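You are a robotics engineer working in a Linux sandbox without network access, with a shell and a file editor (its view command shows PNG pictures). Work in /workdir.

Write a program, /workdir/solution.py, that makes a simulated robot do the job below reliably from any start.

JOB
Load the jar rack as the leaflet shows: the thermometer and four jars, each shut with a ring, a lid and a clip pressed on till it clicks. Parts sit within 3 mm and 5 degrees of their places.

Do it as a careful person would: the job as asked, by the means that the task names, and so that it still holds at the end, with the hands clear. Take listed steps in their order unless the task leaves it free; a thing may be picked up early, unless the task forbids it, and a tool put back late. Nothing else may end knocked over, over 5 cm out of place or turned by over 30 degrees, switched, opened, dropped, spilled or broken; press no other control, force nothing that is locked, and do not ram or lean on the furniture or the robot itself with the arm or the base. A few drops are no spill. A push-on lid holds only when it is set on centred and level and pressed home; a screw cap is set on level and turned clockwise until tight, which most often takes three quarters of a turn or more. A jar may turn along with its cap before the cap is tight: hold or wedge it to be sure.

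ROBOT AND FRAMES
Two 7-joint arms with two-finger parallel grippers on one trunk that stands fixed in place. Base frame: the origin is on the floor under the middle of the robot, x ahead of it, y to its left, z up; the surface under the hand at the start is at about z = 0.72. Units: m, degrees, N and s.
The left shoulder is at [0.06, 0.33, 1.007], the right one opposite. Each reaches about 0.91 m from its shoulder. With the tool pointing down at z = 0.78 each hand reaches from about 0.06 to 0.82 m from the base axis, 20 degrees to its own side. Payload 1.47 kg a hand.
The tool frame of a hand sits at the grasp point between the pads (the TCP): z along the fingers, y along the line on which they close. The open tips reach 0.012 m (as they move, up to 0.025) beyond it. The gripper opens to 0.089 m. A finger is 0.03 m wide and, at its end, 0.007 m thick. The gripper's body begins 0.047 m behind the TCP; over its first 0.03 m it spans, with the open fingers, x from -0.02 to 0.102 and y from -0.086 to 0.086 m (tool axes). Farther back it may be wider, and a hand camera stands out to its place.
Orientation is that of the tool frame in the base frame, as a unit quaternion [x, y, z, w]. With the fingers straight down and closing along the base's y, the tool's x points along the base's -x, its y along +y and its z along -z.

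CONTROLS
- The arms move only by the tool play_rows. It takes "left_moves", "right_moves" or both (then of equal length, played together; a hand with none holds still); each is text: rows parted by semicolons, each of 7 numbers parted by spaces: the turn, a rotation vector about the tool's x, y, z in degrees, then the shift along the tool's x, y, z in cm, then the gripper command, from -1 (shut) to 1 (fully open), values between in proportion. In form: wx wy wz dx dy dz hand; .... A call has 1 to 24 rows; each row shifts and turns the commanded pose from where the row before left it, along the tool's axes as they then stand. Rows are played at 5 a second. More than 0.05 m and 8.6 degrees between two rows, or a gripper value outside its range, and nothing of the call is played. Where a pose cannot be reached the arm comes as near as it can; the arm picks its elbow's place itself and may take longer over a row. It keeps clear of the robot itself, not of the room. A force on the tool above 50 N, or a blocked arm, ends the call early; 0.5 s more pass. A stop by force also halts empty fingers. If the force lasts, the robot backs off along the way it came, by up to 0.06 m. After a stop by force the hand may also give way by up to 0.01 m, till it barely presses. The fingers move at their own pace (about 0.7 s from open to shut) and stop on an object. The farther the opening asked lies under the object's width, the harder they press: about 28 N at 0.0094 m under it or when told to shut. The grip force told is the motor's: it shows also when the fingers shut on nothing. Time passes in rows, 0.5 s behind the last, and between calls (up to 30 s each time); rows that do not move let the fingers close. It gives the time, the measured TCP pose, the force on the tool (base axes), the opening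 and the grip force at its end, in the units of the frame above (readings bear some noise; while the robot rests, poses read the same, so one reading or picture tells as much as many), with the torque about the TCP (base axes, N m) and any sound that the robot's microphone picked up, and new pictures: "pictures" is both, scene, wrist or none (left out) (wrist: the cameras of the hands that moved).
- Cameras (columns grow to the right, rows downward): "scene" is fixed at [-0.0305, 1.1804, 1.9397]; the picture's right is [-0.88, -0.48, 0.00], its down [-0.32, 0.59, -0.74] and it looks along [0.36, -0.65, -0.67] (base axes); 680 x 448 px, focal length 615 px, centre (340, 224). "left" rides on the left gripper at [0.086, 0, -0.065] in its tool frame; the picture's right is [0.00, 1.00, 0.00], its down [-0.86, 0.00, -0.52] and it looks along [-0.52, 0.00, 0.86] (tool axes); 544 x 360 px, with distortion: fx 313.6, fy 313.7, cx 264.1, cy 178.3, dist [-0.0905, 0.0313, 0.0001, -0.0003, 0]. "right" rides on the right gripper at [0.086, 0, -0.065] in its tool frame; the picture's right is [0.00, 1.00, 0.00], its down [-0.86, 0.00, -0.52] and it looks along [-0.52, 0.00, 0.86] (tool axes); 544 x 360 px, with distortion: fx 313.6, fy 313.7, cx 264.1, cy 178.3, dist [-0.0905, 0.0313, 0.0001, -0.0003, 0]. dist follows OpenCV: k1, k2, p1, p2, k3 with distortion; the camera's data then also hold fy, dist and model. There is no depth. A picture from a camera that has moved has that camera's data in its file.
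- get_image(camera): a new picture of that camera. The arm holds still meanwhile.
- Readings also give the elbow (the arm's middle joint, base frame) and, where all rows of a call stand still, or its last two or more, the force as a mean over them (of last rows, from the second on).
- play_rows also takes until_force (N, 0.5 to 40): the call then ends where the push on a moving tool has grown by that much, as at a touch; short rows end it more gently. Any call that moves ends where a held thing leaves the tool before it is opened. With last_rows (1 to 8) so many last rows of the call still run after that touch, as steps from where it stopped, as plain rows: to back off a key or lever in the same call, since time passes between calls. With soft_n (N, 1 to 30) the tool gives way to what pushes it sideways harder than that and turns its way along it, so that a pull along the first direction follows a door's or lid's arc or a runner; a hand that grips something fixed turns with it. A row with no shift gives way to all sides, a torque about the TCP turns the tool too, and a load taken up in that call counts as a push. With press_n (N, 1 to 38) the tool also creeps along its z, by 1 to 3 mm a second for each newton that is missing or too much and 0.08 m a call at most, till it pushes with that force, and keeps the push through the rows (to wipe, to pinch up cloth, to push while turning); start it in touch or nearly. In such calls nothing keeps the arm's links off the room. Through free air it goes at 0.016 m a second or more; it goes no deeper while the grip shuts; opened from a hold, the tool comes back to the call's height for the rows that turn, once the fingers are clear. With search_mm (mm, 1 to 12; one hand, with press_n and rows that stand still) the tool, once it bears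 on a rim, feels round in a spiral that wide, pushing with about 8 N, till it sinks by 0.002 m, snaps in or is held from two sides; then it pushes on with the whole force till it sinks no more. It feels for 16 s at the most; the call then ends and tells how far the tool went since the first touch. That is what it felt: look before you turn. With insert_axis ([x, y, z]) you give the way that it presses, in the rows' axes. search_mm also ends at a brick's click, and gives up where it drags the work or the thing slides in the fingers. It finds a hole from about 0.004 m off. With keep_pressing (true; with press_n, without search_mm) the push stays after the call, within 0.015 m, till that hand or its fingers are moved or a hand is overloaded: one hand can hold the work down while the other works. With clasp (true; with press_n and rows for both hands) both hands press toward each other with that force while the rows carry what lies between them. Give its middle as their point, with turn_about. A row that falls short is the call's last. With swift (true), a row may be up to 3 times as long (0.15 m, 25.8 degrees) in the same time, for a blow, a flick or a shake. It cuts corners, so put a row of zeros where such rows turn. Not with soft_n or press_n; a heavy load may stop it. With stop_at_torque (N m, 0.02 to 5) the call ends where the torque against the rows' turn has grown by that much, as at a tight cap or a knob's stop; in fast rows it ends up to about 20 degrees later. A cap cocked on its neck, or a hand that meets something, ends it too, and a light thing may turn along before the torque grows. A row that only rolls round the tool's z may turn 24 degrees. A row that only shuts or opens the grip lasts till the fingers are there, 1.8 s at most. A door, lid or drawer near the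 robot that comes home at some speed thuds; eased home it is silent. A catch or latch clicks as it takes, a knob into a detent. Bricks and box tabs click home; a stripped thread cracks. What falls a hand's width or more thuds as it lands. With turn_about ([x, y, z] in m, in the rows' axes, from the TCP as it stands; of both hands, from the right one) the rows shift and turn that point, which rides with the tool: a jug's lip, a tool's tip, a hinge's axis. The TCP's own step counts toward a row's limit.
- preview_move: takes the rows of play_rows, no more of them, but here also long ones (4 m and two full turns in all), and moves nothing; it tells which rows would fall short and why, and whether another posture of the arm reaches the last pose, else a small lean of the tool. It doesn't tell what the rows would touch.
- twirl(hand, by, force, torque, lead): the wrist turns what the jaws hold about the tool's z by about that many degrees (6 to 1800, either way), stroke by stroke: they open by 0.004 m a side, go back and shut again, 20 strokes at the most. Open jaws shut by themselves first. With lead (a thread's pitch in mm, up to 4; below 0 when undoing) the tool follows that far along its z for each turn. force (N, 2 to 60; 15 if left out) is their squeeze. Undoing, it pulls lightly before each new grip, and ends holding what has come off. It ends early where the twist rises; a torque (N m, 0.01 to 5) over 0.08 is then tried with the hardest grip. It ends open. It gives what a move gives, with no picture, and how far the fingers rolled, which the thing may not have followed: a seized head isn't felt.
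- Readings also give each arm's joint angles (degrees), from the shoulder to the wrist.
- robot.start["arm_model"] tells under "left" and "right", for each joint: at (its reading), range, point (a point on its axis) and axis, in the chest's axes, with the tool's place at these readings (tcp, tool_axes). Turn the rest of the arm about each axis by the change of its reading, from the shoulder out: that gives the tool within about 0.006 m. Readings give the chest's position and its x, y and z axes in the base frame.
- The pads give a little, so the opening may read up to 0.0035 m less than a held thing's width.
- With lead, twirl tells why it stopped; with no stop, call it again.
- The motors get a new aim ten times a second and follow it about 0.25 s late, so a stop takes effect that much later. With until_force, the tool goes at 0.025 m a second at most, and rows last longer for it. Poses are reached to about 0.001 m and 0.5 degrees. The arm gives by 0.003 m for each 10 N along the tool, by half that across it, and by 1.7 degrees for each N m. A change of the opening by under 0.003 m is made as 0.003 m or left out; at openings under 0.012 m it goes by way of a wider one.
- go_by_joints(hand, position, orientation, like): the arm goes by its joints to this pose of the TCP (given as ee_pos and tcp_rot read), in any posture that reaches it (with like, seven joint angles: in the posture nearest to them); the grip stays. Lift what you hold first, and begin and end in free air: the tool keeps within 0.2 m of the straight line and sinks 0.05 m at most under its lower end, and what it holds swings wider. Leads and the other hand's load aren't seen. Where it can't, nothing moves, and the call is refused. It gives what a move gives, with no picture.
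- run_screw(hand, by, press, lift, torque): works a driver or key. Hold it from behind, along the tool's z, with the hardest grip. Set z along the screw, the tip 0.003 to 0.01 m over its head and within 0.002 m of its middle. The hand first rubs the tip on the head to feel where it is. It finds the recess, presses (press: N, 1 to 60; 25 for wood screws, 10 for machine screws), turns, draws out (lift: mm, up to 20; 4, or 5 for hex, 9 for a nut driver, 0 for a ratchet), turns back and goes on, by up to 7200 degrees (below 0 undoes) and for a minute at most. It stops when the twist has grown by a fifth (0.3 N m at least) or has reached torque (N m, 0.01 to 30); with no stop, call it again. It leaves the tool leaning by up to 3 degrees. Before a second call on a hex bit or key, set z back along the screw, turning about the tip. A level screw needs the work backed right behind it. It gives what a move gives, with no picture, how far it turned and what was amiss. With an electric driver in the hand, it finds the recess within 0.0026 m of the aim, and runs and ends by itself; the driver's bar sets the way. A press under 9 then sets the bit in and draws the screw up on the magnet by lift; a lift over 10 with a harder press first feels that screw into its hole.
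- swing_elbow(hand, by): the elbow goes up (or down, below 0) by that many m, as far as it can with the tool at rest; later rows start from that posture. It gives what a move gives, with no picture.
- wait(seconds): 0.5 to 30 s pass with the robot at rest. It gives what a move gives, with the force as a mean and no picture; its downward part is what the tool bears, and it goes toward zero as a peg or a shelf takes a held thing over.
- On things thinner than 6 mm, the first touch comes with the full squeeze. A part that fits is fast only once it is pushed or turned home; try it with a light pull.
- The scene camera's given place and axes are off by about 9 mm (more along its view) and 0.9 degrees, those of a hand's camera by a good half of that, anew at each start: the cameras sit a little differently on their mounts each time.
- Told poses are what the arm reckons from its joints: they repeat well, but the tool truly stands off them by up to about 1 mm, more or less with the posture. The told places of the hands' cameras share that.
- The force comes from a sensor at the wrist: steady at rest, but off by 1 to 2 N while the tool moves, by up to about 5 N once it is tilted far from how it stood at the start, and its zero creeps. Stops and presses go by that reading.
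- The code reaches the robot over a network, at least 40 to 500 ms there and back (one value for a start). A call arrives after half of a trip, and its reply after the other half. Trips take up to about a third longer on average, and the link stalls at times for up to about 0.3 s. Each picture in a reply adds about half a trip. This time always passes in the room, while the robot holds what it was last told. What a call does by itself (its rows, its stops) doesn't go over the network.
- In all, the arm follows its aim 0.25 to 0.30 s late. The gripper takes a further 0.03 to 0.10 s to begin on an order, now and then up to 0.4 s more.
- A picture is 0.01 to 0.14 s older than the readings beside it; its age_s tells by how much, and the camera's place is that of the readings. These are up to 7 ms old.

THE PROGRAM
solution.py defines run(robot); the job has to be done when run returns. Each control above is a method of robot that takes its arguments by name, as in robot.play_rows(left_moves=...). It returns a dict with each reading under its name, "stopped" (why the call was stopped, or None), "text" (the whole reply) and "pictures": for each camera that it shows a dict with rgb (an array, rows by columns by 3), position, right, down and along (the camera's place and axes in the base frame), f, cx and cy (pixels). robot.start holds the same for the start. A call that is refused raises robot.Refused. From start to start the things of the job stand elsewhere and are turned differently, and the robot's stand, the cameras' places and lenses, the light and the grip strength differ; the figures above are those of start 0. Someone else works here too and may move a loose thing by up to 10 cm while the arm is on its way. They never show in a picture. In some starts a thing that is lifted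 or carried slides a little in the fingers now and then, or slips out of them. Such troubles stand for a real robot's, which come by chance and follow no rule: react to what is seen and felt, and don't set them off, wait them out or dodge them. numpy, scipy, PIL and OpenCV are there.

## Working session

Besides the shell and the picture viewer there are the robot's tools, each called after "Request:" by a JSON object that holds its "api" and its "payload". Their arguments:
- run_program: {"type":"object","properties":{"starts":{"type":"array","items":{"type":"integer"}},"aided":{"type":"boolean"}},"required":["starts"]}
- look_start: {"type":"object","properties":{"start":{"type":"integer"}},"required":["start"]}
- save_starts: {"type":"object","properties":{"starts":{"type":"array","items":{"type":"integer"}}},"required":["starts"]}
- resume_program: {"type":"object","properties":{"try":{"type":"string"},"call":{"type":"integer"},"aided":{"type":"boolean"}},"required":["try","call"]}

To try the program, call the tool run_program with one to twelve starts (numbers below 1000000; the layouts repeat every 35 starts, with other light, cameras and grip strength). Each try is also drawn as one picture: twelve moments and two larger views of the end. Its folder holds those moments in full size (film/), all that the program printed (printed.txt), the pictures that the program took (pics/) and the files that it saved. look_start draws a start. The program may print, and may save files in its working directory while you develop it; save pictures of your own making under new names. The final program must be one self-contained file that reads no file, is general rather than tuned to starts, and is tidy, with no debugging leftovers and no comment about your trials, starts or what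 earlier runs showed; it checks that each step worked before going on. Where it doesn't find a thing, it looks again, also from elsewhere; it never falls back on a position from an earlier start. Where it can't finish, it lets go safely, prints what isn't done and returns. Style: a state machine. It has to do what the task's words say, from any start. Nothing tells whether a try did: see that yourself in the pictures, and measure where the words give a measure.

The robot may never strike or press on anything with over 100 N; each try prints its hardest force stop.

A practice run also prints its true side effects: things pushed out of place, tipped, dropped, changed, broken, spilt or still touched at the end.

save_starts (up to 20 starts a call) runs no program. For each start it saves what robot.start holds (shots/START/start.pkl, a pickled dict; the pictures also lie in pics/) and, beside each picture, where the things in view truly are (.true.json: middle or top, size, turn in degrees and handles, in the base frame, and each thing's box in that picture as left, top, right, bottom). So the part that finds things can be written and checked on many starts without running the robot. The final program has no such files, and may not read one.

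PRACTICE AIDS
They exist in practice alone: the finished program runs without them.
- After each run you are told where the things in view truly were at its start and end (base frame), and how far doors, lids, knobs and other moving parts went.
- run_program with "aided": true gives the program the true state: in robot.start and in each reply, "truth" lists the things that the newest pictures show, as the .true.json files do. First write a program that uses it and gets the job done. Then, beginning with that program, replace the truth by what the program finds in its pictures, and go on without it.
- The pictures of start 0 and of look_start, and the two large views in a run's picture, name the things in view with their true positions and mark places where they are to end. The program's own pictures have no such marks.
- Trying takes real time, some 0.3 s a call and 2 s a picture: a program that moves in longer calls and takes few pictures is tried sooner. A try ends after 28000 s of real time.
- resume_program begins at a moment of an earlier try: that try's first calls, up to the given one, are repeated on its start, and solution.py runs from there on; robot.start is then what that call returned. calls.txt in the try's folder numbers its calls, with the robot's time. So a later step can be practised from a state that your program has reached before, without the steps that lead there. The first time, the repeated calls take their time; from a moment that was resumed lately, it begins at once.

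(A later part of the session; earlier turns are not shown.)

```bash
cd /workdir; ls; ls src dev; wc -l src/*.py; cat src/a_base.py src/b_arm.py
```

```text
dev
out
pics
runs
shots
solution.py
src
start0
dev:
cal4.npy
cal_m4.pkl
collect1.py
collect2.py
data.py
exp_head.py
exp_head2.py
geo.py
geo4.pkl
kin0.py
lib0.py
m1.py
m10.py
m2.py
m3.py
m4.py
m5.py
m6.py
m7.py
m8.py
m9.py
meas.py
off.py
pv.py
sheet.py
t1.py
truths.py

src:
a_base.py
b_arm.py
c_view.py
d_kinds.py
e_find.py
   79 src/a_base.py
  131 src/b_arm.py
  234 src/c_view.py
  154 src/d_kinds.py
  217 src/e_find.py
  815 total
"""Loads the jar rack as its leaflet shows: jars, rings, lids, clips, thermometer.

The hand cameras find the parts by fitting edge models, a height map keeps the
hands clear of everything else, and a state machine takes one part at a time to
its seat and checks it there. Units are metres, radians and newtons.
"""
from dataclasses import dataclass
from functools import cached_property

import cv2
import numpy as np
from scipy import ndimage
from scipy.spatial.transform import Rotation

X, Y, Z = np.eye(3)
DEG = np.pi / 180


def unit(v):
    return v / np.maximum(np.linalg.norm(v, axis=-1, keepdims=True), 1e-12)


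def turn(axis, angle):
    """Rotation matrices about an axis; the angle may be an array."""
    return Rotation.from_rotvec(np.asarray(angle, float)[..., None] * axis).as_matrix()


def rotvec(rot):
    return Rotation.from_matrix(rot).as_rotvec()


def pose(rot, pos):
    """Homogeneous transforms from (stacks of) rotations and positions."""
    rot, pos = np.asarray(rot, float), np.asarray(pos, float)
    out = np.zeros(np.broadcast_shapes(rot.shape[:-2], pos.shape[:-1]) + (4, 4))
    out[..., :3, :3], out[..., :3, 3], out[..., 3, 3] = rot, pos, 1
    return out


def apply(frame, points):
    return points @ np.swapaxes(frame[..., :3, :3], -1, -2) + frame[..., None, :3, 3]


def shifted(frame, by):
    out = frame.copy()
    out[..., :3, 3] += by
    return out


def place_of(frame):
    return frame[..., :3, 3]


def tilt_of(frame):
    return np.arccos(np.clip(frame[..., 2, 2], -1, 1))


def apart(a, b):
    """Horizontal distance between points."""
    return np.linalg.norm(np.asarray(a)[..., :2] - np.asarray(b)[..., :2], axis=-1)


def grid(*axes):
    return np.stack(np.meshgrid(*axes, indexing="ij"), -1).reshape(-1, len(axes))


def around(reach, step):
    count = round(reach / step)
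    return np.arange(-count, count + 1) * step


def motion(step):
    """Transforms from rows of a shift and a rotation vector."""
    return pose(turn(step[..., 3:], 1.0), step[..., :3])


class Trouble(Exception):
    """A step did not work out; the state machine looks again and goes on."""


# ---------------------------------------------------------------- the arms

FULL_GAP = 0.0889
CAMERA_MOUNT = pose(Rotation.from_matrix(np.array(
    [[0, 1, 0], [-0.8552, 0, -0.5183], [-0.5183, 0, 0.8552]]).T).as_matrix(), [0.086, 0, -0.065])
FINGERS_DOWN = np.diag([1.0, -1.0, -1.0])


def tip_depth(gap):
    """How far the finger tips reach beyond the TCP; they swing on 55 mm links."""
    return np.sqrt(0.055 ** 2 - (0.0355 - (FULL_GAP - gap) / 2) ** 2) - 0.030


class Arm:
    """One arm: its kinematics, and the pose and opening that it was last told."""

    def __init__(self, robot, side):
        self.robot, self.side, self.reading = robot, side, robot.start
        model = robot.start["arm_model"][side]
        origin, chest = np.array(robot.start["chest position"]), np.array(robot.start["chest axes"])
        self.at, self.limits = np.radians(model["at"]), np.radians(model["range"])
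        self.points = origin + np.array(model["point"]) @ chest
        self.axes = unit(np.array(model["axis"]) @ chest)
        self.tool = pose(Rotation.from_matrix((np.array(model["tool_axes"]) @ chest).T).as_matrix(),
                         origin + np.array(model["tcp"]) @ chest)
        self.skews = np.cross(np.eye(3)[None], self.axes[:, None])
        self.shoulder = self.points[0]
        self.outward = np.sign(self.shoulder[1])
        self.aim = self.measured
        self.gap = FULL_GAP

    def read(self, name):
        return np.array(self.reading[f"{self.side}_{name}"])

    @property
    def measured(self):
        return pose(Rotation.from_quat(self.read("tcp_rot")).as_matrix(), self.read("ee_pos"))

    @property
    def joints(self):
        return np.radians(self.read("joint angles"))

    def forward(self, q):
        """Tool poses, joint places and joint axes for rows of joint angles."""
        change = q - self.at
        rot, shift = np.tile(np.eye(3), (len(q), 1, 1)), np.zeros((len(q), 3))
        points, axes = [], []
        for i, skew in enumerate(self.skews):
            points.append(rot @ self.points[i] + shift)
            axes.append(rot @ self.axes[i])
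            angle = change[:, i, None, None]
            rot = rot @ (np.eye(3) + np.sin(angle) * skew + (1 - np.cos(angle)) * (skew @ skew))
            shift = points[-1] - rot @ self.points[i]
        return pose(rot, shift) @ self.tool, np.stack(points, 1), np.stack(axes, 1)

    def solve(self, tools, seed=None):
        """Elbow-up joint angles for tool poses, and how much each strains the arm (inf: no way)."""
        if seed is None:
            way = place_of(tools) - 0.25 * tools[:, :3, 2] - self.shoulder
            q = np.tile([0, 0.4, 0, 1.8, 0, 0.9, 0], (len(tools), 1))
            q[:, 0] = np.arctan2(way[:, 1], way[:, 0]) * self.axes[0, 2]
            now, _, axes = self.forward(q)
            spin = np.swapaxes(now[:, :3, :3], 1, 2) @ tools[:, :3, :3]
            q[:, 6] = (np.arctan2(spin[:, 1, 0] - spin[:, 0, 1], spin[:, 0, 0] + spin[:, 1, 1])
                       * np.sign(np.sum(axes[:, 6] * now[:, :3, 2], 1)))
        else:
            q = np.broadcast_to(seed, (len(tools), 7)).copy()
        for pull in np.geomspace(0.05, 0.001, 18):
            now, points, axes = self.forward(q)
            error = np.c_[place_of(tools) - place_of(now),
                          0.3 * rotvec(tools[:, :3, :3] @ np.swapaxes(now[:, :3, :3], 1, 2))]
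            slope = np.concatenate([np.cross(axes, place_of(now)[:, None] - points), 0.3 * axes], 2)
            rest = pull ** 2 * np.array([0, 0, 1, 0, 0.15, 0, 0])
            normal = slope @ np.swapaxes(slope, 1, 2) + np.diag(rest + 2e-4)
            step = np.linalg.solve(normal, slope @ error[..., None] - (rest * q)[..., None])[..., 0]
            q += step * np.minimum(1, 0.5 / np.maximum(np.abs(step).max(1, keepdims=True), 1e-9))
            q[:, 3] = np.maximum(q[:, 3], 35 * DEG)
        if seed is None:
            q[:, 6] = (q[:, 6] + np.pi) % (2 * np.pi) - np.pi
        room = np.minimum(q - self.limits[:, 0], self.limits[:, 1] - q).min(1)
        stretch = np.linalg.norm(points[:, 4] - self.shoulder, axis=1)
        strain = (np.clip((stretch - 0.60) / 0.03, 0, None) ** 2 + np.clip(1 - room / 0.6, 0, None) ** 2
                  + 0.5 * q[:, 2] ** 2 + 0.3 * q[:, 4] ** 2)
        good = (np.linalg.norm(error, axis=1) < 0.001) & (room > 12 * DEG) & (stretch < 0.640)
        return q, np.where(good, strain, np.inf)

    def play(self, goals=(), gap=None, step=0.04, rest=0, **options):
        """Takes the tool through the poses in straight lines. Returns why it stopped, or None."""
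        self.gap = self.gap if gap is None else gap
        grip = np.clip(2 * self.gap / FULL_GAP - 1, -1, 1)
        path = [self.aim]
        for goal in goals:
            first = path[-1]
            shift, twist = place_of(goal) - place_of(first), rotvec(first[:3, :3].T @ goal[:3, :3])
            count = int(np.ceil(max(np.linalg.norm(shift) / step, np.linalg.norm(twist) / (8 * DEG), 1e-6)))
            path += [pose(first[:3, :3] @ turn(twist, part), place_of(first) + part * shift)
                     for part in np.arange(1, count + 1) / count]
        path += [path[-1]] * (rest if goals else max(rest, 1))
        for first in range(0, len(path) - 1, 24):
            part = path[first:first + 25]
            rows = [np.linalg.inv(a) @ b for a, b in zip(part, part[1:])]
            text = ";".join(" ".join(f"{v:.4f}" for v in [*rotvec(row[:3, :3]) / DEG, *100 * place_of(row), grip])
                            for row in rows)
            self.reading = self.robot.play_rows(**{self.side + "_moves": text}, pictures="none", **options)
            if self.reading["stopped"]:
                self.aim = self.measured
                return self.reading["stopped"]
            self.aim = part[-1]
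        return None

    def jump(self, tool, like):
        """Goes to a pose by the joints, in the posture nearest to the given one."""
        try:
            self.reading = self.robot.go_by_joints(
                hand=self.side, position=place_of(tool).tolist(), like=np.degrees(like).tolist(),
                orientation=Rotation.from_matrix(tool[:3, :3]).as_quat().tolist())
        except self.robot.Refused as refusal:
            raise Trouble(f"the {self.side} arm can't get there: {refusal}") from None
        self.aim = self.measured if self.reading["stopped"] else tool
        if self.reading["stopped"]:
            raise Trouble(f"the {self.side} arm was stopped: {self.reading['stopped']}")


def tool_for_view(eye, target, heading):
    """Tool poses that put the hand camera at eye, facing target, its picture's top toward heading."""
    along = unit(target - eye)
    right = turn(Z, heading) @ -Y
    right = unit(right - along * np.sum(right * along, -1, keepdims=True))
    return pose(np.stack([right, np.cross(along, right), along], -1), eye) @ np.linalg.inv(CAMERA_MOUNT)
```

```bash
cd /workdir; cat src/c_view.py
```

```text
# ---------------------------------------------------------------- solids and outlines

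class Block:
    """A box along its owner's axes; sizes in mm."""

    def __init__(self, x, y, z):
        self.low, self.high = np.array([x, y, z], float).T / 1000

    def slab(self, start, way, inset, axes=slice(None)):
        way = np.where(np.abs(way[..., axes]) < 1e-9, 1e-9, way[..., axes])
        a, b = (self.low[axes] + inset - start[..., axes]) / way, (self.high[axes] - inset - start[..., axes]) / way
        return np.minimum(a, b).max(-1), np.maximum(a, b).min(-1)

    def span(self, start, way, inset=0.0):
        """How far along each ray it enters and leaves the solid."""
        return self.slab(start, way, inset)

    @property
    def corners(self):
        return np.stack(np.meshgrid(*zip(self.low, self.high)), -1).reshape(-1, 3)


class Drum(Block):
    """A cylinder along its owner's z; sizes in mm."""

    def __init__(self, radius, z, x=0, y=0):
        super().__init__((x - radius, x + radius), (y - radius, y + radius), z)
        self.radius, self.middle = radius / 1000, np.array([x, y]) / 1000

    def span(self, start, way, inset=0.0):
        off, flat = start[..., :2] - self.middle, way[..., :2]
        square = np.maximum(np.sum(flat * flat, -1), 1e-12)
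        nearest = -np.sum(off * flat, -1) / square
        half = nearest ** 2 - (np.sum(off * off, -1) - (self.radius - inset) ** 2) / square
        half = np.sign(half) * np.sqrt(np.abs(half))
        enter, leave = self.slab(start, way, inset, slice(2, 3))
        return np.maximum(enter, nearest - half), np.minimum(leave, nearest + half)


def hidden(solids, points, eye):
    """Which points have one of the solids between them and the eye."""
    covered = np.zeros(points.shape[:-1], bool)
    for solid in solids:
        enter, leave = solid.span(points, eye - points, 0.0004)
        covered |= np.minimum(leave, 1) > np.maximum(enter, 0)
    return covered


def circle(radius, z, x=0, y=0, count=36):
    """Edge samples as rows of a point (given in mm) and a tangent."""
    angle = (np.arange(count) + 0.5) * 2 * np.pi / count
    cos, sin, zero = np.cos(angle), np.sin(angle), 0 * angle
    return np.c_[np.c_[x + radius * cos, y + radius * sin, z + zero] / 1000, -sin, cos, zero]


def path(*corners, step=4.0):
    rows = []
    for a, b in zip(np.array(corners[:-1], float), np.array(corners[1:], float)):
        count = max(1, round(np.linalg.norm(b - a) / step))
        part = (np.arange(count)[:, None] + 0.5) / count
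        rows.append(np.c_[(a + part * (b - a)) / 1000, np.tile(unit(b - a), (count, 1))])
    return np.concatenate(rows)


def rectangle(x, y, z, step=4.0):
    return path(*[(x[i], y[j], z) for i, j in ((0, 0), (1, 0), (1, 1), (0, 1), (0, 0))], step=step)


class Shape:
    """Solids, the edges that show well, and round flanks (radius, heights) that show against the background.

    The screens are the solids as far as they hide those edges: without hollows and clear glass.
    """

    def __init__(self, solids, edges, flanks=(), screens=None):
        self.solids, self.edges = solids, np.concatenate(edges)
        self.screens = solids if screens is None else screens
        self.flanks = np.array([(side * radius, z) for radius, heights in flanks for z in heights
                                for side in (-1, 1)]).reshape(-1, 2) / 1000
        self.size = np.linalg.norm(self.edges[:, :3], axis=1).max()

    def outline(self, frames, eye):
        """Edge points and tangents in the base frame, and which of them face the eye."""
        rot = frames[..., :3, :3]
        eye = (eye - place_of(frames))[..., None, :] @ rot
        rows = np.broadcast_to(self.edges, frames.shape[:-2] + self.edges.shape)
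        if len(self.flanks):
            radius, height = self.flanks.T[..., None]
            toward = unit(eye * [1, 1, 0])
            cos = np.minimum(np.abs(radius) / np.linalg.norm(eye[..., :2], axis=-1, keepdims=True), 1)
            points = (np.abs(radius) * cos * toward + radius * np.sqrt(1 - cos ** 2) * np.cross(Z, toward)
                      + height * Z)
            rows = np.concatenate([rows, np.concatenate([points, 0 * points + Z], -1)], -2)
        shown = ~hidden(self.screens, rows[..., :3], eye)
        return apply(frames, rows[..., :3]), rows[..., 3:] @ np.swapaxes(rot, -1, -2), shown


def finger_solids(gap):
    half, tip = 500 * gap, 1000 * tip_depth(gap)
    return [Block((-15, 15), sorted((side * half, side * (half + thick))), (tip - far, tip - near))
            for side in (-1, 1) for thick, near, far in ((7, 0, 13), (13, 13, 32), (25, 32, 60))]


# ---------------------------------------------------------------- pictures

def ramp(value, off, on):
    return np.clip((value - off) / (on - off), 0, 1)


class Lens:
    """What is learnt about a hand camera: where it truly sits, and how it renders the table's colour."""

    def __init__(self):
        self.mount = CAMERA_MOUNT.copy()
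        self.table = None


class View:
    """One picture of a hand camera."""

    def __init__(self, picture, lens, gap):
        self.rgb, self.lens, self.gap = picture["rgb"], lens, gap
        axes = Rotation.from_matrix(np.c_[picture["right"], picture["down"], picture["along"]]).as_matrix()
        self.tool = pose(axes, picture["position"]) @ np.linalg.inv(CAMERA_MOUNT)
        self.focal = np.array([picture["f"], picture["fy"]])
        self.centre = np.array([picture["cx"], picture["cy"]])
        self.dist = np.array(picture["dist"])
        self.last = np.array(self.rgb.shape[1::-1]) - 1
        grain = np.median(np.abs(cv2.Laplacian(self.rgb[..., 1].astype(np.float32), -1)))
        self.smooth = cv2.GaussianBlur(self.rgb.astype(np.float32), (0, 0), np.clip(0.5 + 0.03 * grain, 0.6, 0.9))
        self.light = cv2.GaussianBlur(self.smooth.mean(-1), (0, 0), 2) + 0.3 * np.median(self.smooth)

    @property
    def camera(self):
        return self.tool @ self.lens.mount

    @property
    def eye(self):
        return place_of(self.camera)

    def project(self, points):
        camera = self.camera
        local = (points - place_of(camera)) @ camera[:3, :3]
        flat = local[..., :2] / np.maximum(local[..., 2:], 1e-4)
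        k1, k2, p1, p2, k3 = self.dist
        square = np.minimum(np.sum(flat * flat, -1, keepdims=True), 2)
        skew = 2 * flat * (flat @ [p2, p1])[..., None] + square * [p2, p1]
        return (flat * (1 + square * (k1 + square * (k2 + square * k3))) + skew) * self.focal + self.centre

    @cached_property
    def free(self):
        """The pixels that the hand's own fingers leave free."""
        free = np.ones(self.rgb.shape[:2], np.float32)
        for solid in finger_solids(self.gap):
            corners = solid.corners + 0.001 * np.sign(solid.corners - solid.corners.mean(0))
            pixels = np.clip(self.project(apply(self.tool, corners)), -2000, 2000)
            cv2.fillConvexPoly(free, cv2.convexHull(pixels.round().astype(np.int32)), 0)
        return free

    def sample(self, image, pixels):
        """The image's values at pixel places; zero outside."""
        flat = pixels.reshape(-1, 2).astype(np.float32)
        rows = np.resize(flat, (-(-len(flat) // 1024), min(len(flat), 1024), 2))
        values = cv2.remap(image, rows, None, cv2.INTER_LINEAR).reshape((-1,) + image.shape[2:])
        return values[:len(flat)].reshape(pixels.shape[:-1] + image.shape[2:])

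    def inside(self, pixels):
        return np.all((pixels > 3) & (pixels < self.last - 3), -1)

    def sees(self, pixels):
        return (self.sample(self.free, pixels) > 0.99) & self.inside(pixels)

    def normals(self, points, tangents):
        pixels = self.project(points)
        return pixels, unit(self.project(points + 1e-4 * tangents) - pixels)[..., ::-1] * [1, -1]

    @cached_property
    def grain(self):
        """Edge directions as doubled angles, of length 1 on a clear edge."""
        gx, gy = (cv2.Sobel(self.smooth, -1, *order, scale=1 / 8) for order in ((1, 0), (0, 1)))
        xx, yy, xy = (np.sum(a * b, -1) for a, b in ((gx, gx), (gy, gy), (gx, gy)))
        return np.dstack([xx - yy, 2 * xy]) / (xx + yy + (0.05 * self.light) ** 2)[..., None]

    @cached_property
    def chroma(self):
        level = np.log(self.smooth + 4)
        return level[..., ::2] - level[..., 1:2]

    @cached_property
    def paints(self):
        """How much each pixel looks like each material, with the table's colour as the white balance."""
        red, blue = np.moveaxis(self.chroma - self.lens.table, -1, 0)
        bright = np.log((self.smooth.max(-1) + 4) / (np.median(self.smooth.max(-1)) + 4))

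        def near(to_red, to_blue, spread):
            return np.exp(-(((red - to_red) ** 2 + (blue - to_blue) ** 2) / spread ** 2) ** 2)

        paints = {
            "table": near(0, -0.01, 0.10),
            "steel": near(0.14, -0.07, 0.085) * ramp(bright, 0.6, 0.3),
            "glass": np.maximum(near(0.05, -0.17, 0.09), 0.7 * ramp(self.smooth.min(-1), 205, 235)),
            "paper": near(0.16, -0.11, 0.10) * ramp(bright, -0.45, -0.1),
            "wood": ramp(blue, -0.25, -0.35) * ramp(red, 0.2, 0.3) * ramp(red, 0.8, 0.65),
            "rubber": ramp(red, 0.6, 0.85) * ramp(red + 1.6 * blue, 0.3, 0),
            "red": ramp(red + blue, 0.06, 0.18) * ramp(red, 0.2, 0.3),
            "black": ramp(bright, -0.5, -1.1) * ramp(blue, -0.8, -0.5) * ramp(red, 0.9, 0.6) * ramp(red, -0.05, 0.1)}
        return {name: (255 * paint).astype(np.uint8) for name, paint in paints.items()}

    def paint(self, name, pixels):
        return self.sample(self.paints[name], pixels) / 255

    def scale(self, point):
        """Pixels per metre at a point."""
        return self.focal[0] / np.linalg.norm(point - self.eye)

    def edges(self, points, tangents, reach):
        """For each sample the offset in pixels to the edge next to it, its clearness, and pixels per metre."""
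        pixels, normal = self.normals(points, tangents)
        steps = np.arange(-reach - 1, reach + 1.01, 0.5)
        line = pixels[:, None] + steps[:, None] * normal[:, None]
        profile = np.stack([self.sample(self.smooth, line + along * normal[:, None, ::-1] * [1, -1])
                            for along in (-1, 0, 1)])
        across = np.linalg.norm(profile.mean(0)[:, 2:] - profile.mean(0)[:, :-2], axis=-1)
        along = np.linalg.norm(profile[2] - profile[0], axis=-1)[:, 2:-2] / 2
        before, here, after = across[:, :-2], across[:, 1:-1], across[:, 2:]
        clear = np.clip(here - 1.5 * along, 0, None) * (here > before) * (here >= after)
        clear = clear ** 2 / (clear ** 2 + (0.045 * self.sample(self.light, pixels)[:, None]) ** 2 + 1e-6)
        offset = steps[2:-2] + 0.25 * (before - after) / np.minimum(before - 2 * here + after, -1e-9)
        best = np.arange(len(points)), np.argmax(clear * np.exp(-(steps[2:-2] / reach) ** 2), 1)
        slope = np.stack([np.sum((self.project(points + 1e-4 * axis) - pixels) * normal, -1)
                          for axis in (X, Y, Z)], -1) / 1e-4
        return np.clip(offset[best], -reach, reach), clear[best], slope
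```

```bash
cd /workdir; cat src/d_kinds.py
```

```text
# ---------------------------------------------------------------- the things of the job

TABLE = 0.72
BOARD = TABLE + 0.009
UPRIGHT = np.eye(3)[None]


def headings(step, whole=360):
    return turn(Z, np.arange(0, whole, step) * DEG)


def lying(step, pitches=(90,), rolls=(0,)):
    """Orientations of a thing that lies on its side."""
    roll, pitch = grid(rolls, pitches).T * DEG
    return (headings(step)[:, None] @ turn(Y, roll) @ turn(X, pitch)).reshape(-1, 3, 3)


def dots(radius, z, count=6):
    return circle(radius, z, count=count)[:, :3]


@dataclass(eq=False)
class Rest:
    """A way to rest: the orientations, and a patch of paint (its place, radii in mm, and heights) that shows then."""
    turns: np.ndarray
    patch: tuple
    radii: tuple
    heights: tuple


@dataclass(eq=False)
class Kind:
    """What a kind of thing looks like: its shape, and the marks on it and beside it that have and lack its paint."""
    name: str
    count: int
    shape: Shape
    paint: str
    marks: np.ndarray
    beside: np.ndarray
    rests: tuple = ()
    spins: bool = False
    sure: float = 0.3


def board(name, solids, edges):
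    shape = Shape([Block((-130, 130), (-135, 135), (0, 9))] + solids,
                  [rectangle((-129.6, 129.6), (-134.8, 134.8), 9, step=14)] + edges)
    return Kind(name, 1, shape, "wood", rectangle((-115, 115), (-120, 120), 9, step=60)[:, :3],
                rectangle((-148, 148), (-153, 153), 0, step=75)[:, :3])


class Slope(Block):
    """A wedge: the part of a box under the plane through its lowest front edge and its highest back edge."""

    def span(self, start, way, inset=0.0):
        enter, leave = self.slab(start, way, inset)
        normal = unit(np.cross(self.high - self.low, Y))
        toward = way @ normal
        cut = ((self.low - start) @ normal - inset) / np.where(np.abs(toward) < 1e-9, 1e-9, toward)
        return np.where(toward < 0, np.maximum(enter, cut), enter), np.where(toward < 0, leave, np.minimum(leave, cut))


def clip_edges(y):
    return [path((-30.3, y, -20), (-30.3, y, 10.8), (30.3, y, 10.8), (30.3, y, -20), step=5),
            path((-28.1, y, -16), (-28.1, y, 8.7), (28.1, y, 8.7), (28.1, y, -16), step=5),
            path((-10.3, 0.95 * y, 12), (-10.3, 0.95 * y, 20.8), (10.3, 0.95 * y, 20.8), (10.3, 0.95 * y, 12))]


CUPS = grid((-43, 43), (-43, 43))
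PEDESTALS = around(94.5, 31.5)[::2]

RACK = Kind("rack", 1, Shape(
    [Drum(97, (0, 9)), Drum(11, (9, 62))] + [Drum(28.5, (9, 29), *cup) for cup in CUPS],
    [circle(97, 8.7, count=80), circle(7.6, 60, count=20)]
    + [circle(*rim, *cup, count=16) for cup in CUPS for rim in ((27, 28.5), (25.1, 25.3))],
    screens=[Drum(97, (0, 8.7)), Drum(11, (9, 60))] + [Drum(28.5, (9, 25.3), *cup) for cup in CUPS]),
    "steel", np.r_[dots(88, 9, 12), dots(40, 9)], dots(112, 0, 12))
JAR_BOARD = board(
    "jar board", [Drum(16, (9, 44), 70, -90)] + [Drum(radius, (9, top), -85, y) for y in PEDESTALS
                                                   for radius, top in ((21.5, 19), (17, 23))],
    [circle(10, 44, 70, -90, 10)] + [circle(17.3, 23, -85, y, 12) for y in PEDESTALS])
LID_BOARD = board("lid board", [Block((-94.5, 94.5), (-111, -59), (9, 40.2))],
                  [rectangle((-94, 94), (-110.7, -59.3), 39.9, step=8)])
LEAFLET = Kind("leaflet", 1, Shape(
    [Slope((-3, 152), (-212, 212), (0, 280))],
    [path((144, 210.4, 260), (0, 210.4, 2), (0, -210.4, 2), (144, -210.4, 260), (144, 210.4, 260), step=14)],
    screens=[]), "paper", grid((0.05, 0.2, 0.5, 0.85), around(0.195, 0.065)) @ [[0.144, 0, 0.26], [0, 1, 0]],
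    np.r_[grid([-0.015], around(0.2, 0.04), [0]), grid((0.01, 0.03), (-0.235, 0.235), [0])], sure=0.2)

JAR = Kind("jar", 4, Shape(
    [Drum(24, (-40, 25)), Drum(27, (25, 30)), Drum(20, (30, 40))],
    [circle(27, 30), circle(27, 25), circle(16.5, 37.3, count=24), circle(21, -36, count=16)],
    flanks=[(21, range(-33, 15, 6))], screens=[Drum(21, (-36, 25)), Drum(27, (25, 30)), Drum(19, (30, 37.3))]),
    "red", np.r_[dots(7, 36, 4), grid([0], [0], (-0.027, -0.015, -0.003, 0.009))], dots(33, 30),
    (Rest(UPRIGHT, (0, 0, 37), (0, 16.5), (TABLE + 0.077, BOARD + 0.077)),
     Rest(lying(10, (87,)), (0, 0, -6), (0, 25), (TABLE + 0.025, BOARD + 0.025))), spins=True)
RING = Kind("ring", 4, Shape(
    [Drum(27, (-1.5, 1.5))], [circle(26.9, 1.4), circle(27, -1.5), circle(20.7, 1.4)]),
    "rubber", dots(24, 1.5, 12), dots(12, 1.5),
    (Rest(UPRIGHT, (0, 0, 1.5), (20.5, 27), (TABLE + 0.003, BOARD + 0.003, BOARD + 0.013, BOARD + 0.073)),), spins=True)
LID = Kind("lid", 4, Shape(
    [Drum(27, (-8, 2.8)), Drum(25, (2.8, 4)), Drum(10, (4, 8))],
    [circle(26.8, -8), circle(26.8, 2.9), circle(9.6, 6.5, count=12)],
    screens=[Drum(26.8, (-8, 2.9)), Drum(9.6, (2.9, 6.5))]),
    "glass", np.r_[dots(19, 4, 8), dots(5, 8, 3)], dots(36, -2, 8),
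    (Rest(UPRIGHT, (0, 0, 2), (0, 27), (TABLE + 0.010, TABLE + 0.015, BOARD + 0.010, BOARD + 0.082)),), spins=True)
CLIP = Kind("clip", 4, Shape(
    [Block((-30.3, 30.3), (-6, 6), (8.7, 10.8)), Block((-10.5, 10.5), (-6, 6), (10.8, 21)),
     Block((-30.3, -28.1), (-6, 6), (-21, 8.7)), Block((28.1, 30.3), (-6, 6), (-21, 8.7))],
    clip_edges(-6) + clip_edges(6) + [path((side * x, -5, z), (side * x, 5, z)) for side in (-1, 1)
                                      for x, z in ((30.3, 10.8), (10.3, 20.8))]),
    "black", grid((-0.007, 0, 0.007), (-0.002, 0.002), [0.017]),
    np.r_[grid((-0.018, 0.018), [0], [0.022]), grid([0], [0], [0.031])],
    (Rest(lying(10, (70, 90, 110, 135), (-14, 0, 14)), (0, 0, 16), (0, 9), (0.727, 0.732, 0.737, 0.742)),
     Rest(headings(10, 180), (0, 0, 18), (0, 9), (TABLE + 0.039, BOARD + 0.042, BOARD + 0.099))), sure=0.25)
THERMOMETER = Kind("thermometer", 1, Shape(
    [Drum(7, (-69, -8)), Drum(7.5, (-8, 52.5)), Drum(8.7, (52.5, 69))],
    [circle(8.6, 52.7, count=16), circle(8.5, 63.8, count=16)],
    flanks=[(7, range(-64, -10, 6)), (7.5, range(-5, 50, 6)), (8.7, (55, 58, 61))],
    screens=[Drum(7, (-69, -8)), Drum(7.5, (-8, 52.7)), Drum(8.6, (52.7, 63.8))]),
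    "red", dots(3, 61, 4), dots(16, 61),
    (Rest(UPRIGHT, (0, 0, 61), (0, 9.5), (BOARD + 0.130,)),
     Rest(lying(6), (0, 0, 61), (0, 9), (TABLE + 0.009, BOARD + 0.009))), spins=True)

FURNITURE = RACK, JAR_BOARD, LID_BOARD, LEAFLET
PARTS = JAR, RING, LID, CLIP, THERMOMETER


@dataclass(eq=False)
class Thing:
    kind: Kind
    frame: np.ndarray
    score: float = 0.0

    @property
    def place(self):
        return place_of(self.frame)

    def hides(self, points, eye):
        inverse = np.linalg.inv(self.frame)
        return hidden(self.kind.shape.solids, apply(inverse, points), apply(inverse, eye[None]))


def finger_shape(gap):
    half, tip, edges = 500 * gap, 1000 * tip_depth(gap) - 1.5, []
    for side in (-1, 1):
        pad, back = side * half, side * (half + 7.2)
        edges += [path((-11, pad, tip), (11, pad, tip), step=2),
                  path((-14.9, pad, tip - 3), (-14.9, pad, tip - 25), step=2),
                  path((15, back, tip), (15, back, tip - 10), step=1.5),
                  path((15, side * (half + 3), tip), (15, side * (half + 6), tip), step=0.75)]
    return Shape([], edges)
```

```bash
cd /workdir; cat src/e_find.py
```

```text
# ---------------------------------------------------------------- finding things in pictures

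FLAT = np.array([1, 1, 0.01, 0.001, 0.001, 1])


def agreement(shape, frames, views, slop, masked=True):
    """For each of many poses, how well the pictures' edges run along the shape's outline, give or take slop."""
    total, count = np.zeros(len(frames)), np.zeros(len(frames))
    for view in views:
        grain = cv2.GaussianBlur(view.grain, (0, 0), np.clip(0.6 * slop * view.scale(place_of(frames[0])), 0.5, 8))
        for first in range(0, len(frames), 500):
            part = slice(first, first + 500)
            points, tangents, shown = shape.outline(frames[part], view.eye)
            pixels, normal = view.normals(points, tangents)
            shown &= view.sees(pixels) if masked else view.inside(pixels)
            doubled = np.stack([normal[..., 0] ** 2 - normal[..., 1] ** 2, 2 * normal[..., 0] * normal[..., 1]], -1)
            total[part] += np.sum(np.sum(view.sample(grain, pixels) * doubled, -1) * shown, -1)
            count[part] += shown.sum(-1)
    return total / (count + 0.3 * count.max() + 1)


def likeness(kind, frames, views):
    """For each of many poses, how much the kind's paint shows on it rather than beside it."""
    shares = []
    for marks in kind.marks, kind.beside:
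        total, count = 0, 0
        for view in views:
            pixels = view.project(apply(frames, marks))
            seen = view.sees(pixels)
            total, count = total + np.sum(view.paint(kind.paint, pixels) * seen, -1), count + seen.sum(-1)
        shares.append(total / (count + 0.15 * np.max(count) + 0.1))
    return 1.15 * (shares[0] - 0.7 * shares[1])


def sightings(shape, frame, view, reach, others=(), masked=True):
    """The shape's visible edge samples, with offset, clearness and slope of the edges found there."""
    points, tangents, shown = shape.outline(frame, view.eye)
    pixels = view.project(points)
    shown &= view.sees(pixels) if masked else view.inside(pixels)
    for other in others:
        way = view.eye - place_of(frame)
        along = np.clip((other.place - place_of(frame)) @ way / (way @ way), 0, 1)
        if np.linalg.norm(place_of(frame) + along * way - other.place) < shape.size + other.kind.shape.size:
            shown &= ~other.hides(points + 0.003 * unit(view.eye - points), view.eye)
    if not shown.any():
        return np.zeros((0, 3)), np.zeros(0), np.zeros(0), np.zeros((0, 3))
    return points[shown], *view.edges(points[shown], tangents[shown], reach)


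def leverage(points, slope, pivot):
    """How edge offsets answer to a shift along, and a turn about, the pivot's axes."""
    return np.c_[slope @ pivot[:3, :3], np.cross(points - place_of(pivot), slope) @ pivot[:3, :3]]


def robust_step(rows, offsets, clear, spread, moved, reach):
    """The step that explains the offsets best, given each unknown's spread and how far it has moved."""
    rows, step = rows * spread, np.zeros(len(spread))
    for _ in range(5):
        weight = clear / (1 + ((offsets - rows @ step) / max(0.4, reach / 3)) ** 2)
        step = np.linalg.solve((rows.T * weight) @ rows + np.eye(len(spread)),
                               (rows.T * weight) @ offsets - moved / spread)
    return step * spread


def settle(kind, frame, views, spread, others=(), axes=np.eye(3), reaches=(3, 3, 2, 2)):
    """Pulls a pose onto the pictures' edges. The score tells how much of the thing shows there."""
    moved = np.zeros(6)
    for reach in reaches:
        seen = [sightings(kind.shape, frame, view, reach, others) for view in views]
        points, offsets, clear, slope = map(np.concatenate, zip(*seen))
        pivot = pose(axes, place_of(frame))
        rows = leverage(points, slope, pivot)
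        step = robust_step(rows, offsets, clear, spread, moved, reach)
        frame, moved = pivot @ motion(step) @ np.linalg.inv(pivot) @ frame, moved + step
    slack = 0.7 + 0.0005 * np.linalg.norm(slope, axis=1)
    found = np.sum(clear * np.exp(-((offsets - rows @ step) / slack) ** 2)) / (len(clear) + 10)
    return Thing(kind, frame, found * np.clip(0.25 + likeness(kind, frame[None], views)[0], 0, 1))


def narrow(kind, frames, views, slop, spread, others=(), axes=np.eye(3), tries=4):
    """The best fit near any of many rough poses: rank, scatter and rank again, then settle the best few."""
    dice = np.random.default_rng(0)
    scatter = spread / spread[:3].max()
    while True:
        merit = agreement(kind.shape, frames, views, slop) + 0.3 * likeness(kind, frames, views)
        frames = frames[np.argsort(-merit)[:16]]
        if slop < 0.0015:
            break
        steps = dice.normal(size=(len(frames), 320 // len(frames), 6)) * scatter * 0.7 * slop
        steps[:, 0] = 0
        pivots = pose(axes, place_of(frames))[:, None]
        frames = (pivots @ motion(steps) @ np.linalg.inv(pivots) @ frames[:, None]).reshape(-1, 4, 4)
        slop *= 0.55
    return max((settle(kind, frame, views, spread, others, axes) for frame in frames[:tries]), key=lambda t: t.score)


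def looseness(kind, shift=0.004):
    """The spread of a pose: its shift, and a turn that moves the thing's rim as far."""
    return shift * np.r_[1, 1, 1, np.ones(3) / kind.shape.size]


def showing(views, point):
    return [view for view in views if view.sees(view.project(point[None]))[0]]


def find_furniture(kind, views):
    """Looks all over the table for one of the large flat things."""
    spots = grid(np.arange(0.25, 1.05, 0.035), around(0.7, 0.035), [TABLE])
    frames = pose(headings(15)[:1 if kind is RACK else 24 if kind is LEAFLET else 6, None], spots).reshape(-1, 4, 4)
    frames = frames[np.argsort(-likeness(kind, frames, views))]
    fits = []
    for _ in range(1 if kind in (RACK, LEAFLET) else 2):
        best = frames[apart(place_of(frames), place_of(frames[0])) < 0.1][:12]
        frames = frames[apart(place_of(frames), place_of(frames[0])) > 0.2]
        for twist in headings(15, 90) if kind is RACK else UPRIGHT if kind is LEAFLET else headings(90):
            fits.append(narrow(kind, best @ pose(twist, 0 * Z), views, 0.02, FLAT * looseness(kind), tries=1))
    return max(fits, key=lambda thing: thing.score)


def patches(view, paint, radii, height):
    """Middles of round patches of a paint, were they at that height."""
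    camera = view.camera
    drop = camera[2, 3] - height
    if drop < 0.04 or camera[2, 2] > -0.4:
        return np.zeros((0, 3))
    step = max(drop / 200, radii[1] / 8000)
    cells = around(1.15 * drop, step)
    points = grid(cells, cells, [0]) + place_of(camera) + drop * camera[:3, 2] / -camera[2, 2]
    pixels = view.project(points).reshape(len(cells), len(cells), 2)
    seen = view.sees(pixels).astype(np.float32)
    value = view.paint(paint, pixels).astype(np.float32) * seen
    reach = around(1.6 * radii[1], 1000 * step)
    radius = np.hypot(reach[:, None], reach)
    inner = (radius >= radii[0]) & (radius <= radii[1])
    on, off = (cv2.filter2D(value, -1, zone / zone.sum()) / (cv2.filter2D(seen, -1, zone / zone.sum()) + 0.15)
               for zone in (inner, ~inner & (radius < reach[-1])))
    response = on - off
    peaks = (response == cv2.dilate(response, np.ones((len(reach) // 2,) * 2))) & (response > 0.17)
    return points[peaks.ravel()]


def find_parts(kind, views, others=(), taken=(), near=None):
    """All parts of a kind that the pictures show, best first; none at the taken places, and none far from near."""
    seeds = []
    for rest in kind.rests:
        marks = []
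        for view in views:
            for point in patches(view, kind.paint, rest.radii, np.median(rest.heights)):
                way = point - view.eye
                marks += [view.eye + way * (height - view.eye[2]) / way[2] for height in rest.heights]
        if not marks:
            continue
        marks = np.array(marks)
        keep = np.ones(len(marks), bool) if near is None else apart(marks, near) < 0.16
        for place in taken:
            keep &= apart(marks, place) > 0.015
        inner, outer = rest.radii
        probe = Kind("", 0, None, kind.paint, dots((inner + outer) / 2, 0), dots(1.5 * outer, 0, 8))
        merit = np.zeros(len(marks))
        for part in range(len(marks)):
            merit[part] = keep[part] and likeness(probe, pose(UPRIGHT, marks[part]), showing(views, marks[part]))[0]
        while merit.max() > 0.25:
            best = marks[np.argmax(merit)]
            close = (np.linalg.norm(marks - best, axis=1) < outer / 1000) & (merit > 0.8 * merit.max())
            seeds.append((merit.max(), rest, marks[close].mean(0) if len(rest.turns) > 1 else best))
            merit[np.linalg.norm(marks - best, axis=1) < 0.0015 * outer] = 0
    fits = []
    for _, rest, mark in sorted(seeds, key=lambda seed: -seed[0])[:3 * kind.count + 2]:
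        frames = pose(rest.turns, mark - rest.turns @ rest.patch / 1000)
        fits.append(narrow(kind, frames, showing(views, mark), 0.004, looseness(kind), others))
    found = []
    for fit in sorted(fits, key=lambda thing: -thing.score):
        if fit.score > kind.sure and all(np.linalg.norm(fit.place - other.place) > 0.024 for other in found):
            found.append(fit)
    return found


def learn_table(lens, views):
    """The table's colour is the commonest one among the lit pixels."""
    chroma = np.concatenate([view.chroma[view.smooth.max(-1) > 0.6 * np.median(view.smooth)] for view in views])
    counts, bins, _ = np.histogram2d(*chroma.T, bins=around(0.6, 0.01))
    peak = np.unravel_index(np.argmax(ndimage.gaussian_filter(counts, 1.5)), counts.shape)
    lens.table = (bins[list(peak)] + 0.005).astype(np.float32)


def find_mount(lens, finger_views):
    """A first place of the camera on the hand, from where the fingers show."""
    shifts = grid(around(0.022, 0.002), around(0.016, 0.002), around(0.022, 0.002))
    lens.mount = CAMERA_MOUNT
    merit = sum(agreement(finger_shape(view.gap), view.tool @ pose(UPRIGHT, -shifts), [view], 0.0015, masked=False)
                for view in finger_views)
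    lens.mount = shifted(CAMERA_MOUNT, shifts[np.argmax(merit)])


def calibrate(lens, finger_views, views, things):
    """Fits the camera's place on the hand and the poses of flat things together."""
    spread = np.r_[[0.003] * 3, [0.6 * DEG] * 3, np.concatenate([FLAT * looseness(t.kind) for t in things])]
    moved = np.zeros(len(spread))
    for reach in 6, 5, 4, 3, 3, 2, 2, 2:
        rows, offsets, clear = [], [], []
        sources = [(view, 0, sightings(finger_shape(view.gap), view.tool, view, reach + 2, masked=False))
                   for view in finger_views]
        sources += [(view, 6 * slot, sightings(thing.kind.shape, thing.frame, view, reach, set(things) - {thing}))
                    for view in views for slot, thing in enumerate(things, 1)]
        for view, slot, (points, offset, weight, slope) in sources:
            block = np.zeros((len(points), len(spread)))
            block[:, :6] = -leverage(points, slope, view.camera)
            if slot:
                block[:, slot:slot + 6] = leverage(points, slope, pose(np.eye(3), things[slot // 6 - 1].place))
            rows, offsets, clear = rows + [block], offsets + [offset], clear + [weight * (1 if slot else 2)]
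        step = robust_step(*map(np.concatenate, (rows, offsets, clear)), spread, moved, reach)
        moved += step
        lens.mount = lens.mount @ motion(step[:6])
        for thing, part in zip(things, step[6:].reshape(-1, 6)):
            thing.frame = pose(turn(part[3:], 1.0) @ thing.frame[:3, :3], thing.place + part[:3])
```

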